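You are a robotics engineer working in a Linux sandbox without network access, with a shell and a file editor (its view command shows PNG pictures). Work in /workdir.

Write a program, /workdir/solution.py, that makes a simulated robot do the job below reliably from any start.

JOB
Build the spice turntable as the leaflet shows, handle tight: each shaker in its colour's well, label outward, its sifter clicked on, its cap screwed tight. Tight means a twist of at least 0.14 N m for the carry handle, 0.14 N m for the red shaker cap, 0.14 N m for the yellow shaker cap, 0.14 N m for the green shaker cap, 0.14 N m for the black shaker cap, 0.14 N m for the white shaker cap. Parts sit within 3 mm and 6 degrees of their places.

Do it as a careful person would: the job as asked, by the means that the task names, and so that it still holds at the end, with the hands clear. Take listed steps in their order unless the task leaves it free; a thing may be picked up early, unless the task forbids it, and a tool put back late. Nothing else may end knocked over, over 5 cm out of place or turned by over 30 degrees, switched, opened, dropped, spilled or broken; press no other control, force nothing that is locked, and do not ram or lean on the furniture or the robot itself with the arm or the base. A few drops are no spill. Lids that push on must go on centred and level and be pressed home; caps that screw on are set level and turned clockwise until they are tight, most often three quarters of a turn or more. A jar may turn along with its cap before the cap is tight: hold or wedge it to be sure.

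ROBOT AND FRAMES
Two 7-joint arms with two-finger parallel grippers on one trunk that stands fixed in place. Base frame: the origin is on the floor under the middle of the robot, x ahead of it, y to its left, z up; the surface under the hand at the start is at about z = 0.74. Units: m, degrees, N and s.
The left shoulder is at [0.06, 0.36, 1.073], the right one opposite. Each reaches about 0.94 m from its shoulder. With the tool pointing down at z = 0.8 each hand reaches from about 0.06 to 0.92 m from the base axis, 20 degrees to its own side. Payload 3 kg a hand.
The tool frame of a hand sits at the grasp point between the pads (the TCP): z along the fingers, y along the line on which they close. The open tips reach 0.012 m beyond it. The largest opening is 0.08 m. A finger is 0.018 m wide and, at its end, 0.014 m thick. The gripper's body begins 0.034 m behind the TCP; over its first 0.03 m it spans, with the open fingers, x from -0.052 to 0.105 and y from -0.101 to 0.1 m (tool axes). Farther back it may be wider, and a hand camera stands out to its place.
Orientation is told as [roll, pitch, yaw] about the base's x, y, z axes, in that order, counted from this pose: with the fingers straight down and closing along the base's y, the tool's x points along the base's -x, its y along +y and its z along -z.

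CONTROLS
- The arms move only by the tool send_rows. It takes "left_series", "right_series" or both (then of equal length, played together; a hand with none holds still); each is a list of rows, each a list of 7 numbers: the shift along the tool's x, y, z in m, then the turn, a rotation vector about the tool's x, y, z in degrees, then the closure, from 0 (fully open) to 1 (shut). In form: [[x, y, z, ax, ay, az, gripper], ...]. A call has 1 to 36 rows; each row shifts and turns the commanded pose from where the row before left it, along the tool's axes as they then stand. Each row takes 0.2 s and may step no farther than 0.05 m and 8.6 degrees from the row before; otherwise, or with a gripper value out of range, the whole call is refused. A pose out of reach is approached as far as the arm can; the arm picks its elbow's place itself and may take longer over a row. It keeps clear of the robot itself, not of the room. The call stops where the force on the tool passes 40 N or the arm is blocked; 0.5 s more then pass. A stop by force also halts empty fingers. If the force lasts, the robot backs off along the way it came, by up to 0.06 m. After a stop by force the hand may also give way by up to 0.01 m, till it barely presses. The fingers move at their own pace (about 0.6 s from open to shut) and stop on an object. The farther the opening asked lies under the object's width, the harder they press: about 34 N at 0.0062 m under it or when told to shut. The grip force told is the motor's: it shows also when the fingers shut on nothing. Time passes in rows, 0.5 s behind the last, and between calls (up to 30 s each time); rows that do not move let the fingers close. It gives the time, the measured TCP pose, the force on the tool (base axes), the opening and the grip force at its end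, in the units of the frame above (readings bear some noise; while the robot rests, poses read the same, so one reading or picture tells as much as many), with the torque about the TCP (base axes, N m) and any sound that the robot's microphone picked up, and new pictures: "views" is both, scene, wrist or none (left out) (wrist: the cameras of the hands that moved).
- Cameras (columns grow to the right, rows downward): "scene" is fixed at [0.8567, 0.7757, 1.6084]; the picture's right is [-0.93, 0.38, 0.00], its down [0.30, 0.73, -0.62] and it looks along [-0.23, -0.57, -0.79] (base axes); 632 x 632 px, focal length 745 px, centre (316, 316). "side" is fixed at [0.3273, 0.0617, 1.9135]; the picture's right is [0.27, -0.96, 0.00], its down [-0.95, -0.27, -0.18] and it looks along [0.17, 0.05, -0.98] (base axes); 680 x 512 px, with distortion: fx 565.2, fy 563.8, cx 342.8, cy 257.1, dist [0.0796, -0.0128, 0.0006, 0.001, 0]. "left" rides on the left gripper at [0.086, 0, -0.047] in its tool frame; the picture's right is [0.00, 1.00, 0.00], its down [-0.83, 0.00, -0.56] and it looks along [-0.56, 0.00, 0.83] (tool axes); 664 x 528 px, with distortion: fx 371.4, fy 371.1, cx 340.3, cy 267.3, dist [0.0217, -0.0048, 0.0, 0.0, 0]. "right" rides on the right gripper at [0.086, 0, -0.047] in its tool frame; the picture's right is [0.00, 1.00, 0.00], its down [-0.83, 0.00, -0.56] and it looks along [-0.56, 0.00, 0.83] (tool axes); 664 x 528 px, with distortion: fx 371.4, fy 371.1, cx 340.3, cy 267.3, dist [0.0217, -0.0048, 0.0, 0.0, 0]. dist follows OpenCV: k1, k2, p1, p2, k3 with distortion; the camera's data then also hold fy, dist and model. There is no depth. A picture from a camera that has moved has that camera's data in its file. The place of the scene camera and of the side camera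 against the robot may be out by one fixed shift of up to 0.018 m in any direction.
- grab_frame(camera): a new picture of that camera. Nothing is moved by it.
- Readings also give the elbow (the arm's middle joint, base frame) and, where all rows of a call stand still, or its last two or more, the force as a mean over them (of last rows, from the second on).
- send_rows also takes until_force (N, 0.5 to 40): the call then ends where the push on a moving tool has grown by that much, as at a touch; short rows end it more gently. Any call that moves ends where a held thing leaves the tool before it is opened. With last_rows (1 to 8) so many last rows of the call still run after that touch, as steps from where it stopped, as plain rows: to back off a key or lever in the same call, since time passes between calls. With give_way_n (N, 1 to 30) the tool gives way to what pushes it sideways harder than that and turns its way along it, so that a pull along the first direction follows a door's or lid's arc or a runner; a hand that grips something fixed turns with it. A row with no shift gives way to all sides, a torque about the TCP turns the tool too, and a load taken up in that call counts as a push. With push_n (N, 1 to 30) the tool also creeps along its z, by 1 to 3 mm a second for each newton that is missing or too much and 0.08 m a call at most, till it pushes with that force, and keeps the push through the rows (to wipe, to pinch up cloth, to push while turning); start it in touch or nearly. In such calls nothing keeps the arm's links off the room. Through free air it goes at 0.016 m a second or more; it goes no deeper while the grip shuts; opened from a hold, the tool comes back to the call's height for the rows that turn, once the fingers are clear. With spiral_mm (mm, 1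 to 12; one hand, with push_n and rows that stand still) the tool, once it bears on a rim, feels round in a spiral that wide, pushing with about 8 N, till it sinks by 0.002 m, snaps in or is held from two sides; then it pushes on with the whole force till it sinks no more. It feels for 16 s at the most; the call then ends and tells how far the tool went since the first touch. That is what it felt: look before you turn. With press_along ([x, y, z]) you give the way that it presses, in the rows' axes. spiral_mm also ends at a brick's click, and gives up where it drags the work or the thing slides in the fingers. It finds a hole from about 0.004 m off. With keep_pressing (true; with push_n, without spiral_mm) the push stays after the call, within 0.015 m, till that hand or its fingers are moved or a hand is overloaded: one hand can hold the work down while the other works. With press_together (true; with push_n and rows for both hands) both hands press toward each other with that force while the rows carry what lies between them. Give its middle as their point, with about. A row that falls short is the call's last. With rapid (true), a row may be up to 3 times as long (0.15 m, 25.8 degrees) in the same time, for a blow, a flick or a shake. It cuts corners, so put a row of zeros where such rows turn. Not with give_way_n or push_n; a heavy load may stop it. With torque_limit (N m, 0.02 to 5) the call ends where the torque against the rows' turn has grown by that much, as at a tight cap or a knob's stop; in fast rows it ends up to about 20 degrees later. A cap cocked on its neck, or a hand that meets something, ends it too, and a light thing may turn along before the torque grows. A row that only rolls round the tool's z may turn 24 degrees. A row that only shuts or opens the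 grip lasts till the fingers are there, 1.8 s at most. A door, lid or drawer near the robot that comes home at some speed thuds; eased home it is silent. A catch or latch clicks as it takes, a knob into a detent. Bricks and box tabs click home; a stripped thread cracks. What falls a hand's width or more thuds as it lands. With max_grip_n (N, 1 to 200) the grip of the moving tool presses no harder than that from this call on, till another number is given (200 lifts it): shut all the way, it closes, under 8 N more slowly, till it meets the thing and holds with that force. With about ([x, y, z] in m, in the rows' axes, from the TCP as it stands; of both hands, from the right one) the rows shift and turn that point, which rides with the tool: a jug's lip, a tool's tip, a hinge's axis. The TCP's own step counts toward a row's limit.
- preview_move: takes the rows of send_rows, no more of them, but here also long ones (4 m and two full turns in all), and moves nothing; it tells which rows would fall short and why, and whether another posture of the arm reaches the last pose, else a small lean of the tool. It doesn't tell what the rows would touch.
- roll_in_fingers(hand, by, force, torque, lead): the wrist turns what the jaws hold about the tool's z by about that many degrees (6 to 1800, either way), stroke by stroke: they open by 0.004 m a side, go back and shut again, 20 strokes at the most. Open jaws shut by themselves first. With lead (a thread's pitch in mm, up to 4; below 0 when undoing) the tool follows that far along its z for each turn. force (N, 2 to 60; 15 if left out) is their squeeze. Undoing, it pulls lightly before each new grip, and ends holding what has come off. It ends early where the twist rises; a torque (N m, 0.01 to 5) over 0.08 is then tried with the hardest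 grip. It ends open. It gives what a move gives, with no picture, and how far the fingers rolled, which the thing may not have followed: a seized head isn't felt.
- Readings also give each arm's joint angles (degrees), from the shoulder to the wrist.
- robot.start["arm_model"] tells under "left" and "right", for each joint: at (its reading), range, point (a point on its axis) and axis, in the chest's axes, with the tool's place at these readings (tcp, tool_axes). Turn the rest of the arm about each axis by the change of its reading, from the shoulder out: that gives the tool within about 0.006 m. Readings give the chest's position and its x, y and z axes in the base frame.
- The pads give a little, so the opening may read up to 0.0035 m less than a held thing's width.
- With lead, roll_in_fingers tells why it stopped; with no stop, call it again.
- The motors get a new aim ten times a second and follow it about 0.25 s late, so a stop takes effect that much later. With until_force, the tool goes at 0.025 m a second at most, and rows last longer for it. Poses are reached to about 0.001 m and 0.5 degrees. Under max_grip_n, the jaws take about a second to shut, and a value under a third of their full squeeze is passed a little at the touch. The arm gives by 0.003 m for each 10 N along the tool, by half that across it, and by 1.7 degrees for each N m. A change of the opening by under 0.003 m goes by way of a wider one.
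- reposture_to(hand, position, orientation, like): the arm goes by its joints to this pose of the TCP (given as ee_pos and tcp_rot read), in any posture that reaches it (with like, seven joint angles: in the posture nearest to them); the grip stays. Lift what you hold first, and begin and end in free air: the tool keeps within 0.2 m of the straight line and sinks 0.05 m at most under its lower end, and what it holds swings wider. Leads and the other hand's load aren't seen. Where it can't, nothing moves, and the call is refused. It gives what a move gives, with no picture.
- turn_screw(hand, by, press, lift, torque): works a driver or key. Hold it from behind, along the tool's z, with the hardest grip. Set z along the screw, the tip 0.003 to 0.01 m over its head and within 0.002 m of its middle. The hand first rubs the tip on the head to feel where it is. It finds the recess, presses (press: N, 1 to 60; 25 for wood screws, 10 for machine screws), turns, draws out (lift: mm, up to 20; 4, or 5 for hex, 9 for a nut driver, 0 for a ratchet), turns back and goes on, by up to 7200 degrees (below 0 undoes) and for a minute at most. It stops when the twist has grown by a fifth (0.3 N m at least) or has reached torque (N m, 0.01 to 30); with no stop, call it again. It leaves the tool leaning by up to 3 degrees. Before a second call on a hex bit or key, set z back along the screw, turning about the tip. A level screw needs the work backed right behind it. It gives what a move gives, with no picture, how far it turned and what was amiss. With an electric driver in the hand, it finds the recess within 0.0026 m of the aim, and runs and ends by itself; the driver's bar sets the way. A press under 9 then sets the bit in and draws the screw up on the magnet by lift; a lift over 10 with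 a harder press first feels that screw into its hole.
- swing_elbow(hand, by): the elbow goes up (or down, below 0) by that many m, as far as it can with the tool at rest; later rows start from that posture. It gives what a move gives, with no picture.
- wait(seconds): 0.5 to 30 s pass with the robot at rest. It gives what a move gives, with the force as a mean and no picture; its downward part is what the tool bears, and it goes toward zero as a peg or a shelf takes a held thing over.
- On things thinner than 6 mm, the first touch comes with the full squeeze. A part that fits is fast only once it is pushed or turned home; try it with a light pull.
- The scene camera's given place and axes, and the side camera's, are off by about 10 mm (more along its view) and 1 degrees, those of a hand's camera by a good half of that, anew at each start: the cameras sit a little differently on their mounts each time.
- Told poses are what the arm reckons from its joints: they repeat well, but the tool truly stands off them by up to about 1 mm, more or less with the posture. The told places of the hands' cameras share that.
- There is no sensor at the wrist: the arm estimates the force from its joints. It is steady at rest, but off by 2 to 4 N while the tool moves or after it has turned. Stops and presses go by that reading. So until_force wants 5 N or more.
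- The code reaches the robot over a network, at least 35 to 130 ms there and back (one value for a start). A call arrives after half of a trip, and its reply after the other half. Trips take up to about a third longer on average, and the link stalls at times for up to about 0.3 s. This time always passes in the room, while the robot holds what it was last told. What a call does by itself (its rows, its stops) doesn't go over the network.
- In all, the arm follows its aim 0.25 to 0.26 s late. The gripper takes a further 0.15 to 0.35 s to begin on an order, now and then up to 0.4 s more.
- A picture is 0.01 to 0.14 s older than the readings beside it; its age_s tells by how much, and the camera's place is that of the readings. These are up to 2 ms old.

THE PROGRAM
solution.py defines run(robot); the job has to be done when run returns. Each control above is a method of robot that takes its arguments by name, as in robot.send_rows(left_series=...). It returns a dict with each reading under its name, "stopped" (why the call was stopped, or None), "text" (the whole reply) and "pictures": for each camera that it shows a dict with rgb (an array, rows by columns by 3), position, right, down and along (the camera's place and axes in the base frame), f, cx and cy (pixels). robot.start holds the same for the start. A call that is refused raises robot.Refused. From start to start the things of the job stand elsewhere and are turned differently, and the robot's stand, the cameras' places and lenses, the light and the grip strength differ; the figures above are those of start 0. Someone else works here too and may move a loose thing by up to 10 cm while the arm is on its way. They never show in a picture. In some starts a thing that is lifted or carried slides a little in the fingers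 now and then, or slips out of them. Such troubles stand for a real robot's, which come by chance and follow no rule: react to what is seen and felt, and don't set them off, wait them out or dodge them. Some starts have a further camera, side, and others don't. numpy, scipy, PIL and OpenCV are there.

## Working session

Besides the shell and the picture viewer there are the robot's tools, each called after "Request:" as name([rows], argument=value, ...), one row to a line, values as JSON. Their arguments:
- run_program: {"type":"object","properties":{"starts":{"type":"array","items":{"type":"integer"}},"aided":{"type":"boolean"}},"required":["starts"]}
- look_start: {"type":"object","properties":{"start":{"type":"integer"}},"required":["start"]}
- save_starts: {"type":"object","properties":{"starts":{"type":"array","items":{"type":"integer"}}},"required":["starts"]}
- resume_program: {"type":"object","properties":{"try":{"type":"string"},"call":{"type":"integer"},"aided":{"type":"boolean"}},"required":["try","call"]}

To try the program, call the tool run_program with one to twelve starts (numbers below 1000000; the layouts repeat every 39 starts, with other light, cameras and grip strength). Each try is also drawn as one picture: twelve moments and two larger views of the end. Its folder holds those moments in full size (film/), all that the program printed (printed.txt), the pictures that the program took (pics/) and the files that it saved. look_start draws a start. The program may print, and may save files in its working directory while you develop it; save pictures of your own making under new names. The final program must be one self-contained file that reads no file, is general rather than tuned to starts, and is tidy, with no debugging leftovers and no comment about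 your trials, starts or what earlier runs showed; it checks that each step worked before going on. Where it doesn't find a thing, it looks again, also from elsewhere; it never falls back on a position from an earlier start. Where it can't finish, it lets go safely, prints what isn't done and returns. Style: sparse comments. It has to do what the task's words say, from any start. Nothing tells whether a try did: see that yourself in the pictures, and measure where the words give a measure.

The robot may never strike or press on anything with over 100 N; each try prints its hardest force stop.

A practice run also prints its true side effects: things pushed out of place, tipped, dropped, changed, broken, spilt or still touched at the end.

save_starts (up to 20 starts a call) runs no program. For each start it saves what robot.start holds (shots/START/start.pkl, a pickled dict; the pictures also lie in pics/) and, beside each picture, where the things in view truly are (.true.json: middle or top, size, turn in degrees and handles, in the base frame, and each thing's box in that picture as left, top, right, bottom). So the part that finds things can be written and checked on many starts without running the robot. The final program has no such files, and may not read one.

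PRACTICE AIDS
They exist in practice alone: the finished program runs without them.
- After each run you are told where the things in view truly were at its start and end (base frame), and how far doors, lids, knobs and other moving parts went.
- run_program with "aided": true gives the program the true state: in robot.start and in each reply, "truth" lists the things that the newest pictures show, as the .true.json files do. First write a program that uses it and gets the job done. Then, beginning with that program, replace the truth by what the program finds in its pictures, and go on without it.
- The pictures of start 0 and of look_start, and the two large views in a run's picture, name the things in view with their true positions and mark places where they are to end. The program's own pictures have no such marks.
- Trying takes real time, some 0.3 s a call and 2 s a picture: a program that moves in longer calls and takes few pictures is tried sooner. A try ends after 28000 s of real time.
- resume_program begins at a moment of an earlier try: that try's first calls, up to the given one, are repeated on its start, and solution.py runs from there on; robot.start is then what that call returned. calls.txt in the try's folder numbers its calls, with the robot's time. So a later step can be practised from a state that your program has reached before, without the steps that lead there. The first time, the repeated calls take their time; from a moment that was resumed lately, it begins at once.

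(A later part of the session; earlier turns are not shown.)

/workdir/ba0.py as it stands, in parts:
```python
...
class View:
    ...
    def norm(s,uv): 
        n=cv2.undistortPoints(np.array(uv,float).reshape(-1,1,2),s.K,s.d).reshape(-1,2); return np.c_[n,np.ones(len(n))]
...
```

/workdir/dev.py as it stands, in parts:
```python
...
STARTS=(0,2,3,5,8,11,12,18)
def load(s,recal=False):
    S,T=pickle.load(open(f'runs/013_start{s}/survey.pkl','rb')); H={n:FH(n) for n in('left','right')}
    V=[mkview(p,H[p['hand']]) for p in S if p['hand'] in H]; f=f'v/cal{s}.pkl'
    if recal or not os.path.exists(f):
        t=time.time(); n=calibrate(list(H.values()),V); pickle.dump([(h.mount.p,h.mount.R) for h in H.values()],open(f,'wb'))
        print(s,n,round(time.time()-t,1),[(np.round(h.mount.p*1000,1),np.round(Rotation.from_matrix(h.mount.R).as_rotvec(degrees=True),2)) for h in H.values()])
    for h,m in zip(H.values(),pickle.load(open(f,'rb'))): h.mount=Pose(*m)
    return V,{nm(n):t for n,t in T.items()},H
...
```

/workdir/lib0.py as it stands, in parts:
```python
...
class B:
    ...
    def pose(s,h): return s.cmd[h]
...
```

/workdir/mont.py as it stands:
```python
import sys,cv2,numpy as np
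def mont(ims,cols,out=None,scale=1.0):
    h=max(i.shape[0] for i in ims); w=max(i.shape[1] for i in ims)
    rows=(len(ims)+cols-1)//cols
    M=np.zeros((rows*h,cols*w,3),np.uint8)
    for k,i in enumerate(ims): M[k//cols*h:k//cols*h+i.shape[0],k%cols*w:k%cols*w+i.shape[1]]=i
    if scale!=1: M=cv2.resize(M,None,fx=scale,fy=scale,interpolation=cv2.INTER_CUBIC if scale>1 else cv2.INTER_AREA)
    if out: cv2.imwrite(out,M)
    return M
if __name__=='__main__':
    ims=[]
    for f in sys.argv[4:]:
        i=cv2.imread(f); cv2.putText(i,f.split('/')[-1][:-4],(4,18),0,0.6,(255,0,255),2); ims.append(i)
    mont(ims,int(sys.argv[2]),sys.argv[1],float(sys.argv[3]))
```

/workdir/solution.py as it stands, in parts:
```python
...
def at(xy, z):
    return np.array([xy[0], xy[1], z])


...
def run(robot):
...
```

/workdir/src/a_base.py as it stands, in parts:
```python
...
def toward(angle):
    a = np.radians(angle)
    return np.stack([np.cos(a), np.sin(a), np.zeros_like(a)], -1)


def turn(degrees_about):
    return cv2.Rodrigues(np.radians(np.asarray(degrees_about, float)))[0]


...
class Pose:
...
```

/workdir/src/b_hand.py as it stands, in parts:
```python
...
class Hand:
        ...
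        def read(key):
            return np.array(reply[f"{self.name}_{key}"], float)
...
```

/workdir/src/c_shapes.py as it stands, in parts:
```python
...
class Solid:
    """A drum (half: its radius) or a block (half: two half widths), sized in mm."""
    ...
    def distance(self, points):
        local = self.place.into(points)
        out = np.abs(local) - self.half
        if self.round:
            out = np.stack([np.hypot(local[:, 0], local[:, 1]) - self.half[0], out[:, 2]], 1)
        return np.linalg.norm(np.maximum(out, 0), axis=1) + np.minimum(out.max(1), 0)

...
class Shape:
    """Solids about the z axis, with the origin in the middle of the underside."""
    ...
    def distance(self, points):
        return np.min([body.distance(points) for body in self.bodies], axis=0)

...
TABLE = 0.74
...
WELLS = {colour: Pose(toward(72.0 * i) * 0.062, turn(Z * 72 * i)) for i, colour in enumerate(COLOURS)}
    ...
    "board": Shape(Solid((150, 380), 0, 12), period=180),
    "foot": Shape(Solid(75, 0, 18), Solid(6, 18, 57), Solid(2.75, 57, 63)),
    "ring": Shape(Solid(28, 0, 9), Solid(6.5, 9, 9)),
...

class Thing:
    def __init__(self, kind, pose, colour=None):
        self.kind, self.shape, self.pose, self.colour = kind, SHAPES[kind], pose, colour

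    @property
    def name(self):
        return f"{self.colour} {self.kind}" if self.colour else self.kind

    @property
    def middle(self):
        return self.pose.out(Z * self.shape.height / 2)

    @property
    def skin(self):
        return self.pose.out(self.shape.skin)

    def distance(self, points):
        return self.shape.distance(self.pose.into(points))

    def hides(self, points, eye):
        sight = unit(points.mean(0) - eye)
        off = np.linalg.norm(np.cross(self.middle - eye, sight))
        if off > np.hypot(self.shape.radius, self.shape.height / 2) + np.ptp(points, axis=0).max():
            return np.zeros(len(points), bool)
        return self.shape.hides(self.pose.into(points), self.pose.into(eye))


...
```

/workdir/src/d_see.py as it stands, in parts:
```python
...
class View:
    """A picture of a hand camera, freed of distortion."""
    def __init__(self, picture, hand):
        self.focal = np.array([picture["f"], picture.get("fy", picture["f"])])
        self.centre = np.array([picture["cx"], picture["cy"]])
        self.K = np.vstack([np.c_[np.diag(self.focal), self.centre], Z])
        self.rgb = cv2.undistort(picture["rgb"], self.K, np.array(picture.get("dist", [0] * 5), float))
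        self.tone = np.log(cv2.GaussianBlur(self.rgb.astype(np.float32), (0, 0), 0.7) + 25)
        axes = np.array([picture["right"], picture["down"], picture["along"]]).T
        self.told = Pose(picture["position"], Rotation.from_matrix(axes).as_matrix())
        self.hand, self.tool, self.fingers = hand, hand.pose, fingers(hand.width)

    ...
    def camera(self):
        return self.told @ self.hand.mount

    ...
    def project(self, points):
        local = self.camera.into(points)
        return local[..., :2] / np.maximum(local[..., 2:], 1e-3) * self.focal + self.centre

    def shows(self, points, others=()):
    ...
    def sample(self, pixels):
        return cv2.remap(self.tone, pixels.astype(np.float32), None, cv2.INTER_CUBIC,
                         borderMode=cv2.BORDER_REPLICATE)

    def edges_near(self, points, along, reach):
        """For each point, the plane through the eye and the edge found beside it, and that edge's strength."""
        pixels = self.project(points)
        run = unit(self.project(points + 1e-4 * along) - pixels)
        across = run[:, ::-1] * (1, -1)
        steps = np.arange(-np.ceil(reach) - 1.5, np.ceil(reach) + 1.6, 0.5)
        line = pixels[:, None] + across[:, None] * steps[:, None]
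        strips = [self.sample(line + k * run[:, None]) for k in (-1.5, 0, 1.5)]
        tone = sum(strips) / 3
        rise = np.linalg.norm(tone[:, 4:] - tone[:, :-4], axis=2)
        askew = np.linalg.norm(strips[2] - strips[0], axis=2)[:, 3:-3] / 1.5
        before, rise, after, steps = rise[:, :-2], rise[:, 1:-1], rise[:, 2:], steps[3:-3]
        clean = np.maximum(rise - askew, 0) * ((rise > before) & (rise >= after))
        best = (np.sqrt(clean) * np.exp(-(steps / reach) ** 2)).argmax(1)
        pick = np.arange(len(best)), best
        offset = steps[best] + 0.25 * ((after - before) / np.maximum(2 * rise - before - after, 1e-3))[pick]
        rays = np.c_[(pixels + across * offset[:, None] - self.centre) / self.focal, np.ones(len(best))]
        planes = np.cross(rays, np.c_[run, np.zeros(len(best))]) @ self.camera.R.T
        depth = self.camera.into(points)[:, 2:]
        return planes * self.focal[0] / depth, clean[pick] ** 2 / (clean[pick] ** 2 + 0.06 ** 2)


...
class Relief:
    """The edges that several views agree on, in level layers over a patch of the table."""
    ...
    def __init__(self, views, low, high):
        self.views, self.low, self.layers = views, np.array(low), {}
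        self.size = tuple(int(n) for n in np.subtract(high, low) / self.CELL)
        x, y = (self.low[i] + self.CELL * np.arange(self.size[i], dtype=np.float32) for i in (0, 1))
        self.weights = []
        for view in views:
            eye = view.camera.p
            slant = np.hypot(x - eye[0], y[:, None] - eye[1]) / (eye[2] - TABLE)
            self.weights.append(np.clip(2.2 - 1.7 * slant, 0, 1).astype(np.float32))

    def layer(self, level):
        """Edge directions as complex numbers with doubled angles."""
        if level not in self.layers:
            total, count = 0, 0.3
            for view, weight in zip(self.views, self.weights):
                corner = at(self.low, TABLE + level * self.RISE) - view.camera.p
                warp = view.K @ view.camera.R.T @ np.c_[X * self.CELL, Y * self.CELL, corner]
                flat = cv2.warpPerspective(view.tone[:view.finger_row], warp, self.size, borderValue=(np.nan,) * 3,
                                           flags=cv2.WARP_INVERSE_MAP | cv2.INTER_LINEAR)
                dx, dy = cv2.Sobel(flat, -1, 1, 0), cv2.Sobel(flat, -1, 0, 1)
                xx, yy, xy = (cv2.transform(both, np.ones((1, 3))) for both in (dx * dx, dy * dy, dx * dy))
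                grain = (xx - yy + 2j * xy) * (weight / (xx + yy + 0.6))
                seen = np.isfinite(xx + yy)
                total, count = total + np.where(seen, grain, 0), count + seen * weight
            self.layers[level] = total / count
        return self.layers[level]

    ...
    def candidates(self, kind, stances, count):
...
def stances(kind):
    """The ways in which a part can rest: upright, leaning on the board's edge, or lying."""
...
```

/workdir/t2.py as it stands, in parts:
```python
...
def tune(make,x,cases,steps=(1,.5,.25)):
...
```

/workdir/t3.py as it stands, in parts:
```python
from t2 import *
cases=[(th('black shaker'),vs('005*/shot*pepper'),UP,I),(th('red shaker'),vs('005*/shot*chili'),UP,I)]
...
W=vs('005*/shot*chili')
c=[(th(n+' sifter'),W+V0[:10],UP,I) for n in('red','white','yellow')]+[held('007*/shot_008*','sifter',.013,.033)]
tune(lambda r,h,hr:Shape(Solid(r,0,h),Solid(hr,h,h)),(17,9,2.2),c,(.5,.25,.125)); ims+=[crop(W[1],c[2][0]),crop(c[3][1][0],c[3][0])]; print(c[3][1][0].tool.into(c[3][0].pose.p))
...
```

View /workdir/v/o.png

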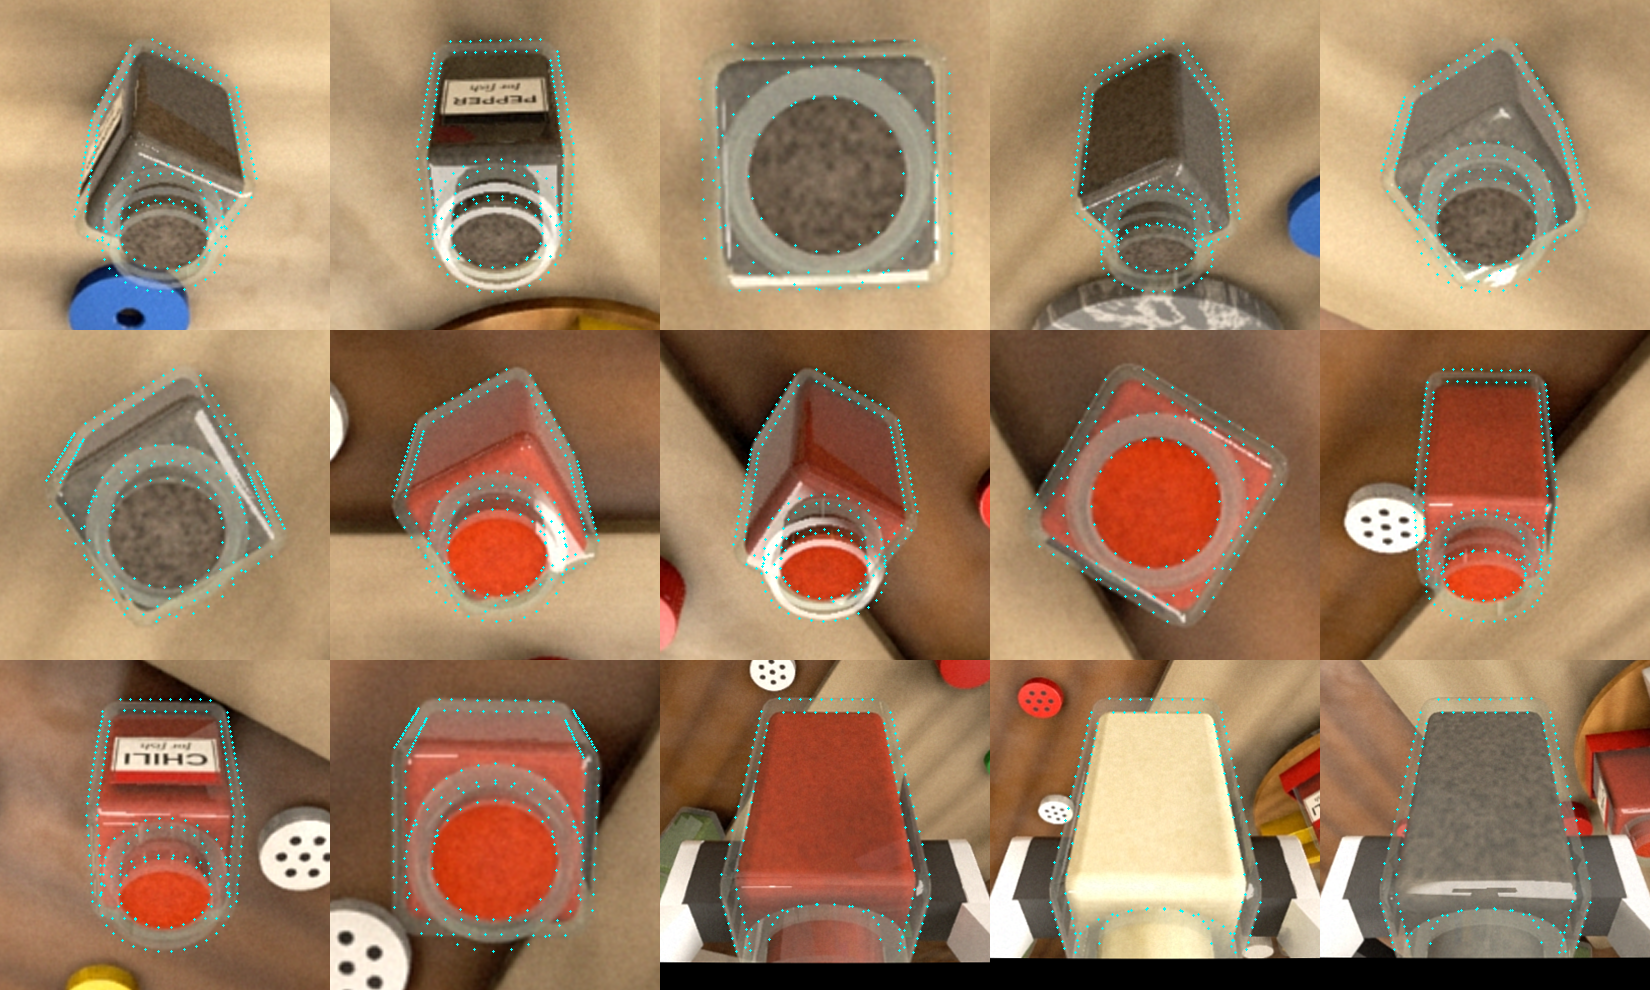

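```bash
cd /workdir && sed -i "s/for n in('red','white','yellow')/for n in('red','green','yellow')/; s/^from t2 import \*/from t2 import *\nUP=(5,5,1,.05,.05,5)/" t3.py && python3 t3.py
```

```text
[ 0.0001 -0.0028 -0.0027 -0.0001  0.008   0.0013]
[21, 66, 4, 15, 69, 83, 17.5, 18.5, 3, 63, 4, 12, 78] 0.612
[21, 66, 4.5, 14.5, 69, 83, 17.5, 18.5, 2.5, 63, 4, 12, 77.5] 0.632
[21, 66, 4.75, 14.5, 69, 82.75, 17.25, 18.5, 2.5, 63, 4.25, 12, 77.5] 0.642
[17, 9, 1.7000000000000002] 0.847
[17, 9, 1.7000000000000002] 0.85
[17, 9, 1.7000000000000002] 0.847
[-0.0017  0.      0.0133]
[21, 20] 0.611
[20.75, 19.75] 0.663
[20.875, 19.5] 0.718
[-0.0027  0.0001  0.0124]
[28, 8.0, 6.0] 0.82
[28, 8.0, 6.0] 0.833
[90, 0, 7.5, 14, 28.5, 5.8, 25, 25.5, 23.5, 26] 0.685
[90, 0, 8.25, 14.25, 28.5, 5.8, 25, 25.25, 23.5, 26] 0.698
[75, 0, 18, 6, 55.5, 3, 63] 0.689
[74.75, 0.75, 18.25, 6, 55.5, 3, 63] 0.704
[13, 8, 6, 87, 16, 112, 6] 0.792
[13, 8, 6, 87, 16, 112, 6] 0.797
[13, 8, 6, 87, 16, 112, 6] 0.797
[-0.0008 -0.0003  0.1   ]
```

View /workdir/v/o.png

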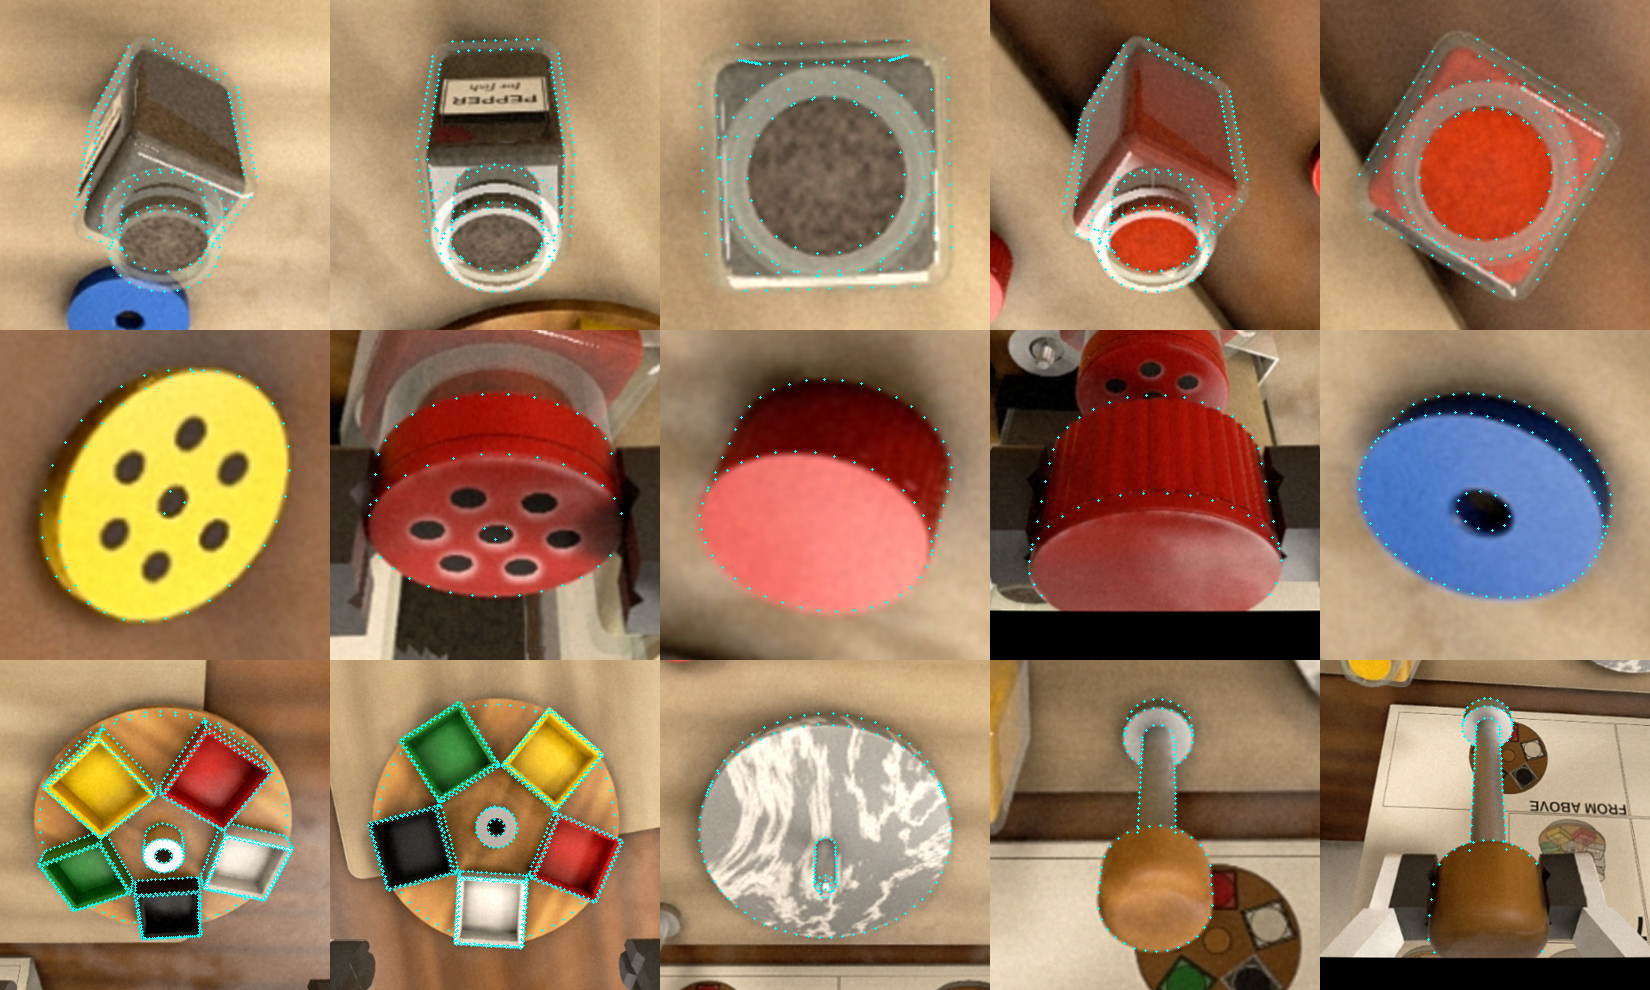

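```bash
cd /workdir && python3 - <<'E'
import re
s=open('src/c_shapes.py').read()
a=s.index('    "foot": Shape'); b=s.index('}\n\n\nclass Thing')
s=s[:a]+'''    "foot": Shape(Solid(75, 0, 18), Solid(6, 18, 55.5), Solid(3, 55.5, 63)),
    "ring": Shape(Solid(28, 0, 9), Solid(6.3, 9, 9)),
    "deck": Shape(Solid(90, 0, 7), Solid(14, 7, 28), Solid(6.3, 28, 28),
                  *(Solid((25, 25), 7, 25, place=well) for well in WELLS.values()), period=72),
    "shaker": Shape(Solid((21, 21), 0, 66, 4.5, opaque=False), Solid(14.5, 69, 82, opaque=False),
                    Solid(17.3, 69, 69), Solid((18.5, 18.5), 3, 63, 4), Solid(12, 63, 77.5), period=90),
    "sifter": Shape(Solid(17, 0, 9), Solid(2, 9, 9)),
    "cap": Shape(Solid(20.8, 0, 20)),
    "handle": Shape(Solid(13, 0, 8), Solid(6, 8, 87), Solid(16, 87, 112, 6)),
'''+s[b:]
open('src/c_shapes.py','w').write(s)
s=open('src/d_see.py').read()
s=s.replace("self.tone = np.log(cv2.GaussianBlur(self.rgb.astype(np.float32), (0, 0), 0.7) + 25)","self.tone = cv2.GaussianBlur(self.rgb.astype(np.float32), (0, 0), 0.7) + 25")
s=s.replace("""        strips = [self.sample(line + k * run[:, None]) for k in (-1.5, 0, 1.5)]
        tone = sum(strips) / 3
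""","""        strips = np.array([self.sample(line + k * run[:, None]) for k in (-1.5, 0, 1.5)])
        strips /= strips.mean((0, 2), keepdims=True)
        tone = strips.mean(0)
""")
s=s.replace("""        self.weights = []
        for view in views:
            eye""","""        self.weights, self.tones = [], [np.log(view.tone[:view.finger_row]) for view in views]
        for view in views:
            eye""").replace("for view, weight in zip(self.views, self.weights):","for view, tone, weight in zip(self.views, self.tones, self.weights):").replace("cv2.warpPerspective(view.tone[:view.finger_row], warp","cv2.warpPerspective(tone, warp")
open('src/d_see.py','w').write(s)
E
cat > t4.py <<'E'
from t2 import *
ims=[]
for s in STARTS:
    V,T,H=load(s); acc=0;cnt=0
    for v in V:
        corner=at((.25,-.55),.752)-v.camera.p; warp=v.K@v.camera.R.T@np.c_[Y*.002,X*.002,corner]
        f=cv2.warpPerspective(v.tone[:v.finger_row]-25,warp,(700,400),borderValue=(np.nan,)*3,flags=cv2.WARP_INVERSE_MAP|1)
        yy,xx=np.meshgrid(np.arange(700)*.002-.55,np.arange(400)*.002+.25); w=np.exp(-(np.hypot(xx-v.camera.p[0],yy-v.camera.p[1])/.12)**2)[...,None]*np.isfinite(f)
        acc=acc+np.nan_to_num(f)*w; cnt=cnt+w
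    im=(acc/(cnt+1e-12)).clip(0,255).astype(np.uint8)[...,::-1].copy()
    b=next(Relief(V,(.28,-.5),(1.0,.8)).candidates('board',[Pose(Z*TABLE)],1)); print(s,b.pose.p,round(b.coarse,2),T['foot']['centre'],end=' ')
    tune(lambda a,b:Shape(Solid((a,b),12,12),Solid((1,1),0,12)),(150,380),[(b,V,(9,9,.1,.01,.01,1),I)],(2,))
    p=(b.pose.p[:2]-(.25,-.55))/.002; cv2.rectangle(im,(int(p[1]-190),int(p[0]-75)),(int(p[1]+190),int(p[0]+75)),(255,255,0),1)
    ims.append(im)
mont(ims,2,'v/o.png')
E
python3 t4.py
```

```text
[ 0.0001 -0.0028 -0.0027 -0.0001  0.008   0.0013]
0 [0.64 0.12 0.74] 0.67 [0.69, 0.12, 0.784] [150, 380] 0.473
2 [0.64 0.17 0.74] 0.6 [0.658, 0.157, 0.784] [150, 380] 0.497
3 [0.64 0.22 0.74] 0.81 [0.69, 0.22, 0.784] [150, 380] 0.551
5 [0.64 0.12 0.74] 0.78 [0.69, 0.12, 0.784] [150, 380] 0.446
8 [0.64 0.22 0.74] 0.65 [0.69, 0.22, 0.784] [150, 380] 0.463
11 [0.64 0.17 0.74] 0.69 [0.69, 0.17, 0.784] [150, 380] 0.494
12 [0.688 0.12  0.74 ] 0.61 [0.74, 0.12, 0.784] [150, 380] 0.513
18 [0.64 0.07 0.74] 0.76 [0.69, 0.07, 0.784] [150, 380] 0.438
```

View /workdir/v/o.png

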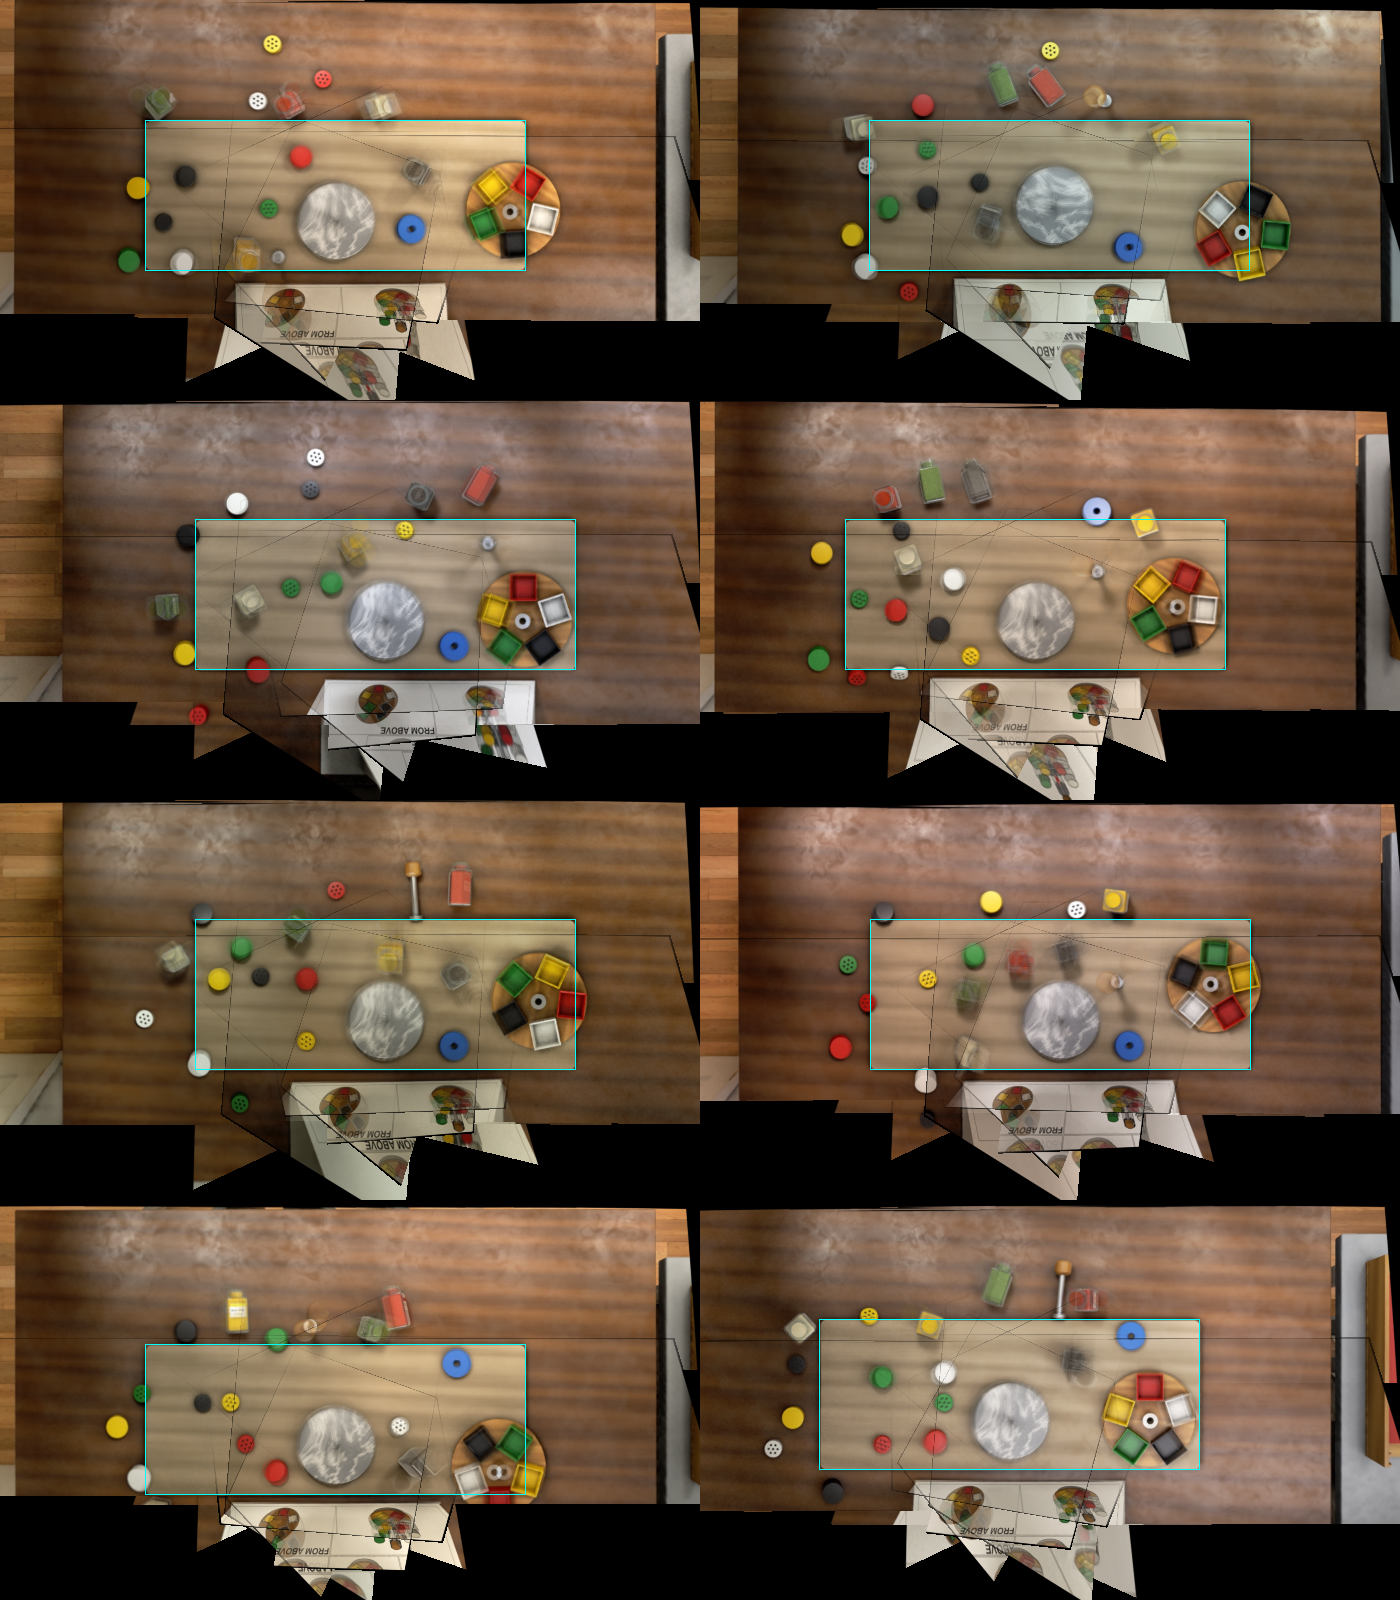

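```bash
cd /workdir && cat > t5.py <<'E'
from t2 import *
SHAPES['leaflet']=SHAPES['board']
for s in (0,8,12):
    V,T,H=load(s); f=T['foot']['centre']; best=[]
    mk=lambda a,w,l:Shape(Solid((1,w),0,l,place=Pose(R=turn(Y*a))))
    for a in range(20,60,3):
        t=Thing('leaflet',Pose((f[0]+.11,f[1],TABLE))); t.shape=mk(a,210,297); 
        View.shows0=getattr(View,'shows0',View.shows)
        best.append((fit(t,V,(9,9,.1,.01,.01,1),reaches=(12,8,5,3,2)),a,t))
    b=max(best,key=lambda e:e[0]); print(b[:2],b[2].pose.p-f)
    tune(mk,(b[1],210,297),[(b[2],V,(9,9,.1,.01,.01,1),I)],(1,)); print(b[2].pose.p-f,b[2].pose.yaw)
ims=[cv2.imread(f'shots/{s}/pics/000_scene.png') for s in (1,4,6,7,9,10,13,14)]
mont(ims,4,'v/o.png',.7)
E
python3 t5.py
```

```text
[ 0.0001 -0.0028 -0.0027 -0.0001  0.008   0.0013]
(0.39049872065529645, 38) [ 0.1066  0.0024 -0.044 ]
[39, 210, 297] 0.406
[ 0.1064  0.0024 -0.044 ] -0.06259880274166645
(0.43527706005625216, 32) [ 0.1058  0.002  -0.044 ]
[33, 211, 297] 0.428
[ 0.1056  0.0031 -0.044 ] 0.04031535029610911
(0.5542944313238989, 38) [ 0.1064  0.0005 -0.044 ]
[37, 210, 297] 0.563
[ 0.1063  0.0006 -0.044 ] 0.021820239544435977
```

View /workdir/v/o.png

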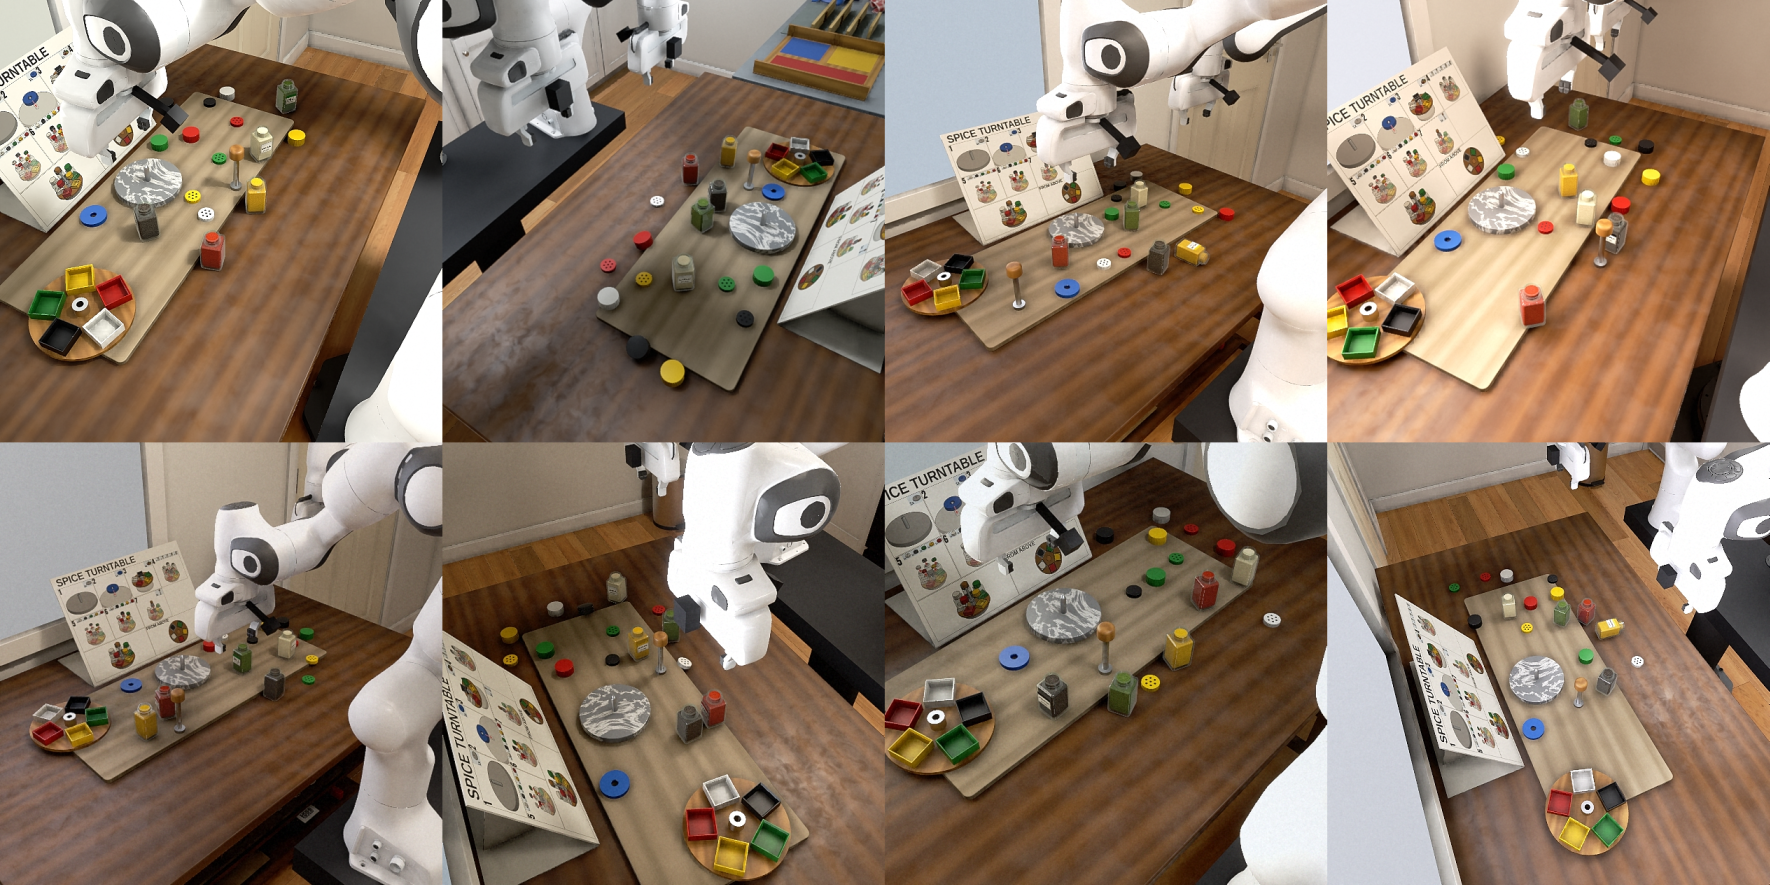

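```bash
cd /workdir && cat > t6.py <<'E'
from dev import *
def paint(pts,views,others=()):
    F=[]
    for v in views:
        sh=v.shows(pts,others)
        if sh.mean()>.7:
            c=np.median(v.sample(v.project(pts[sh])[None])[0],0); m=v.tone[:v.finger_row:8,::8].reshape(-1,3).mean()
            F.append(np.log([c[0]/c[1],c[2]/c[1],c.mean()/m]))
    return np.median(F,0)
out=[]
for s in STARTS:
    V,T,H=load(s); R=Relief(V,(.28,-.5),(1.0,.8)); C=[]
    for kind,n in (('foot',2),('deck',2),('ring',3),('handle',6),('shaker',20),('cap',20),('sifter',20)):
        for r,c in enumerate(R.candidates(kind,stances(kind),n)):
            c.score=fit(c,V,(5,5,3,5,5,8),reaches=(6,4,3,3,2,2)); c.rank=r; C.append(c)
    K=[]; rej=[]
    for c in sorted(C,key=lambda c:-c.score):
        if any(k.distance(c.skin).min()<-.005 or c.distance(k.skin).min()<-.005 or k.distance(c.middle[None])[0]<0 for k in K): continue
        if sum(k.kind==c.kind for k in K)>=(5 if c.kind in('shaker','cap','sifter') else 1): rej.append(c); continue
        K.append(c)
    print(s,len(K),'min',[(k.kind,round(k.score,2),round(k.coarse,2),k.rank) for k in K[-3:]],'rej',[(k.kind,round(k.score,2)) for k in rej[:2]])
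    for n,t in T.items():
        k=min([k for k in K if k.kind==n.split()[-1]],key=lambda k:np.linalg.norm(k.middle-t['centre'])); e=(k.middle-t['centre'])*1000; k.n=n
        if np.linalg.norm(e)>2.2 or abs(k.pose.tilt-t['tilt'])>4: print('    ',n,np.round(e,1),round(k.pose.tilt),t['tilt'],round(k.score,2))
    for k in K:
        if k.kind in('shaker','cap','sifter'):
            pts=k.pose.out(toward(np.arange(0,360,30.))*{'shaker':.007}.get(k.kind,.0135)+Z*k.shape.height*.9)
            out.append((getattr(k,'n','white? '+k.kind),paint(pts,V,[o for o in K if o is not k])))
        if k.kind=='deck':
            p=Pose(k.pose.p,turn(Z*(T['deck']['yaw']-90)))
            for c,w in WELLS.items(): out.append((c+' well',paint((p@w).out(toward(np.arange(0,360,30.))*.012+Z*.025),V)))
for n in sorted({n for n,f in out}):
    F=np.array([f for m,f in out if m==n]); print(n,len(F),np.round(F.min(0),2),np.round(np.median(F,0),2),np.round(F.max(0),2))
E
time python3 t6.py 2>&1 | sed 's/np.float32//g'
```

```text
numpy/_core/fromnumeric.py:3860: RuntimeWarning: Mean of empty slice.
  return _methods._mean(a, axis=axis, dtype=dtype,
numpy/_core/_methods.py:144: RuntimeWarning: invalid value encountered in scalar divide
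  ret = ret.dtype.type(ret / rcount)
0 19 min [('shaker', 0.49, (0.53), 2), ('shaker', 0.43, (0.45), 3), ('shaker', 0.29, (0.4), 4)] rej [('ring', 0.29), ('sifter', 0.28)]
     green shaker [-6.7 -5.3 -3.9] 5 17 0.29
     yellow cap [-0.8 -1.3 -2.3] 4 21 0.57
     black sifter [-0.5 -0.9  0.1] 4 0 0.62
2 19 min [('shaker', 0.51, (0.27), 19), ('shaker', 0.46, (0.52), 2), ('shaker', 0.46, (0.32), 7)] rej [('sifter', 0.22), ('handle', 0.2)]
     ring [ 1.1 -0.3  2. ] 0 0 0.82
     white shaker [ 0.8 -1.5  2.8] 0 0 0.54
     red sifter [ 0.3 -2.   2.2] 1 0 0.75
     yellow cap [-0.3 -1.6  4.1] 1 0 0.79
     green cap [ 0.3 -1.3  2.4] 1 0 0.75
3 19 min [('shaker', 0.55, (0.4), 6), ('shaker', 0.51, (0.53), 1), ('shaker', 0.5, (0.56), 0)] rej [('sifter', 0.42), ('sifter', 0.29)]
5 19 min [('sifter', 0.46, (0.6), 3), ('sifter', 0.44, (0.49), 4), ('shaker', 0.34, (0.27), 16)] rej [('sifter', 0.29), ('shaker', 0.2)]
     black shaker [14.8  4.4 -2. ] 89 90 0.34
     red sifter [-0.3 -0.9 -4.7] 5 23 0.46
8 19 min [('shaker', 0.49, (0.44), 3), ('shaker', 0.45, (0.4), 6), ('shaker', 0.37, (0.55), 1)] rej [('cap', 0.31), ('sifter', 0.3)]
11 19 min [('sifter', 0.45, (0.64), 3), ('shaker', 0.41, (0.47), 3), ('sifter', 0.25, (0.34), 16)] rej [('cap', 0.25), ('sifter', 0.23)]
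     red sifter [ 0.3  0.7 -6.6] 7 39 0.45
     black sifter [-238.7 -115.3    3.4] 7 0 0.45
12 19 min [('shaker', 0.47, (0.42), 2), ('shaker', 0.43, (0.35), 5), ('shaker', 0.17, (0.27), 14)] rej [('sifter', 0.28), ('cap', 0.27)]
     white shaker [-400.7  162.7  -19.8] 91 0 0.47
     green sifter [-0.2  0.6 -5.1] 5 32 0.53
18 19 min [('shaker', 0.44, (0.49), 3), ('shaker', 0.44, (0.55), 1), ('shaker', 0.4, (0.28), 14)] rej [('cap', 0.33), ('handle', 0.31)]
     foot [ 0.2 -0.5 -2.4] 0 0 0.58
     green shaker [-2.5  1.3 -1.1] 92 90 0.4
     white shaker [-1.9 -0.6  2.2] 0 0 0.66
     yellow sifter [-1.5 -1.2 -3.6] 8 32 0.57
black cap 8 [-0.01 -0.07 -0.82] [ 0.04 -0.05 -0.68] [ 0.08  0.02 -0.32]
black shaker 8 [ 0.04 -0.17 -0.57] [ 0.09 -0.12 -0.31] [ 0.18 -0.05 -0.02]
black sifter 8 [-0.03 -0.19 -0.9 ] [ 0.03 -0.06 -0.61] [ 1.34  0.05 -0.15]
black well 8 [-0.03 -0.04 -1.44] [ 0.02 -0.   -1.12] [ 0.06  0.04 -0.8 ]
green cap 8 [-0.68 -0.63 -0.37] [-0.61 -0.58 -0.09] [-0.52 -0.52  0.04]
green shaker 8 [-0.18 -0.72 -0.16] [-0.14 -0.62 -0.02] [-0.08 -0.24  0.08]
green sifter 8 [-0.71 -0.81 -0.37] [-0.63 -0.6  -0.18] [-0.55 -0.51 -0.  ]
green well 8 [-0.74 -0.7  -1.  ] [-0.67 -0.6  -0.64] [-0.5  -0.48 -0.49]
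red cap 8 [ 0.85 -0.21 -0.23] [ 1.03 -0.14 -0.18] [ 1.18 -0.05  0.14]
red shaker 8 [ 0.32 -0.57 -0.16] [ 0.64 -0.26 -0.05] [ 1.03 -0.05  0.13]
red sifter 7 [ 0.81 -0.19 -0.4 ] [ 1.04 -0.13 -0.25] [ 1.18 -0.1   0.18]
red well 8 [ 0.99 -0.16 -0.71] [ 1.09 -0.07 -0.46] [ 1.23 -0.02 -0.39]
white shaker 8 [ 0.   -0.64  0.37] [ 0.04 -0.18  0.6 ] [ 0.16 -0.04  0.73]
white well 8 [-0.04 -0.1  -0.  ] [ 0.03 -0.04  0.28] [0.06 0.01 0.42]
white? cap 8 [-0.03 -0.11  0.42] [ 0.01 -0.05  0.55] [ 0.08 -0.01  0.83]
white? shaker 1 [ 0.05 -0.54 -0.34] [ 0.05 -0.54 -0.34] [ 0.05 -0.54 -0.34]
Traceback (most recent call last):
  File "/workdir/t6.py", line 33, in <module>
    F=np.array([f for m,f in out if m==n]); print(n,len(F),np.round(F.min(0),2),np.round(np.median(F,0),2),np.round(F.max(0),2))
ValueError: setting an array element with a sequence. The requested array has an inhomogeneous shape after 1 dimensions. The detected shape was (9,) + inhomogeneous part.
real	1m59.077s
user	1m48.115s
sys	0m4.689s
```

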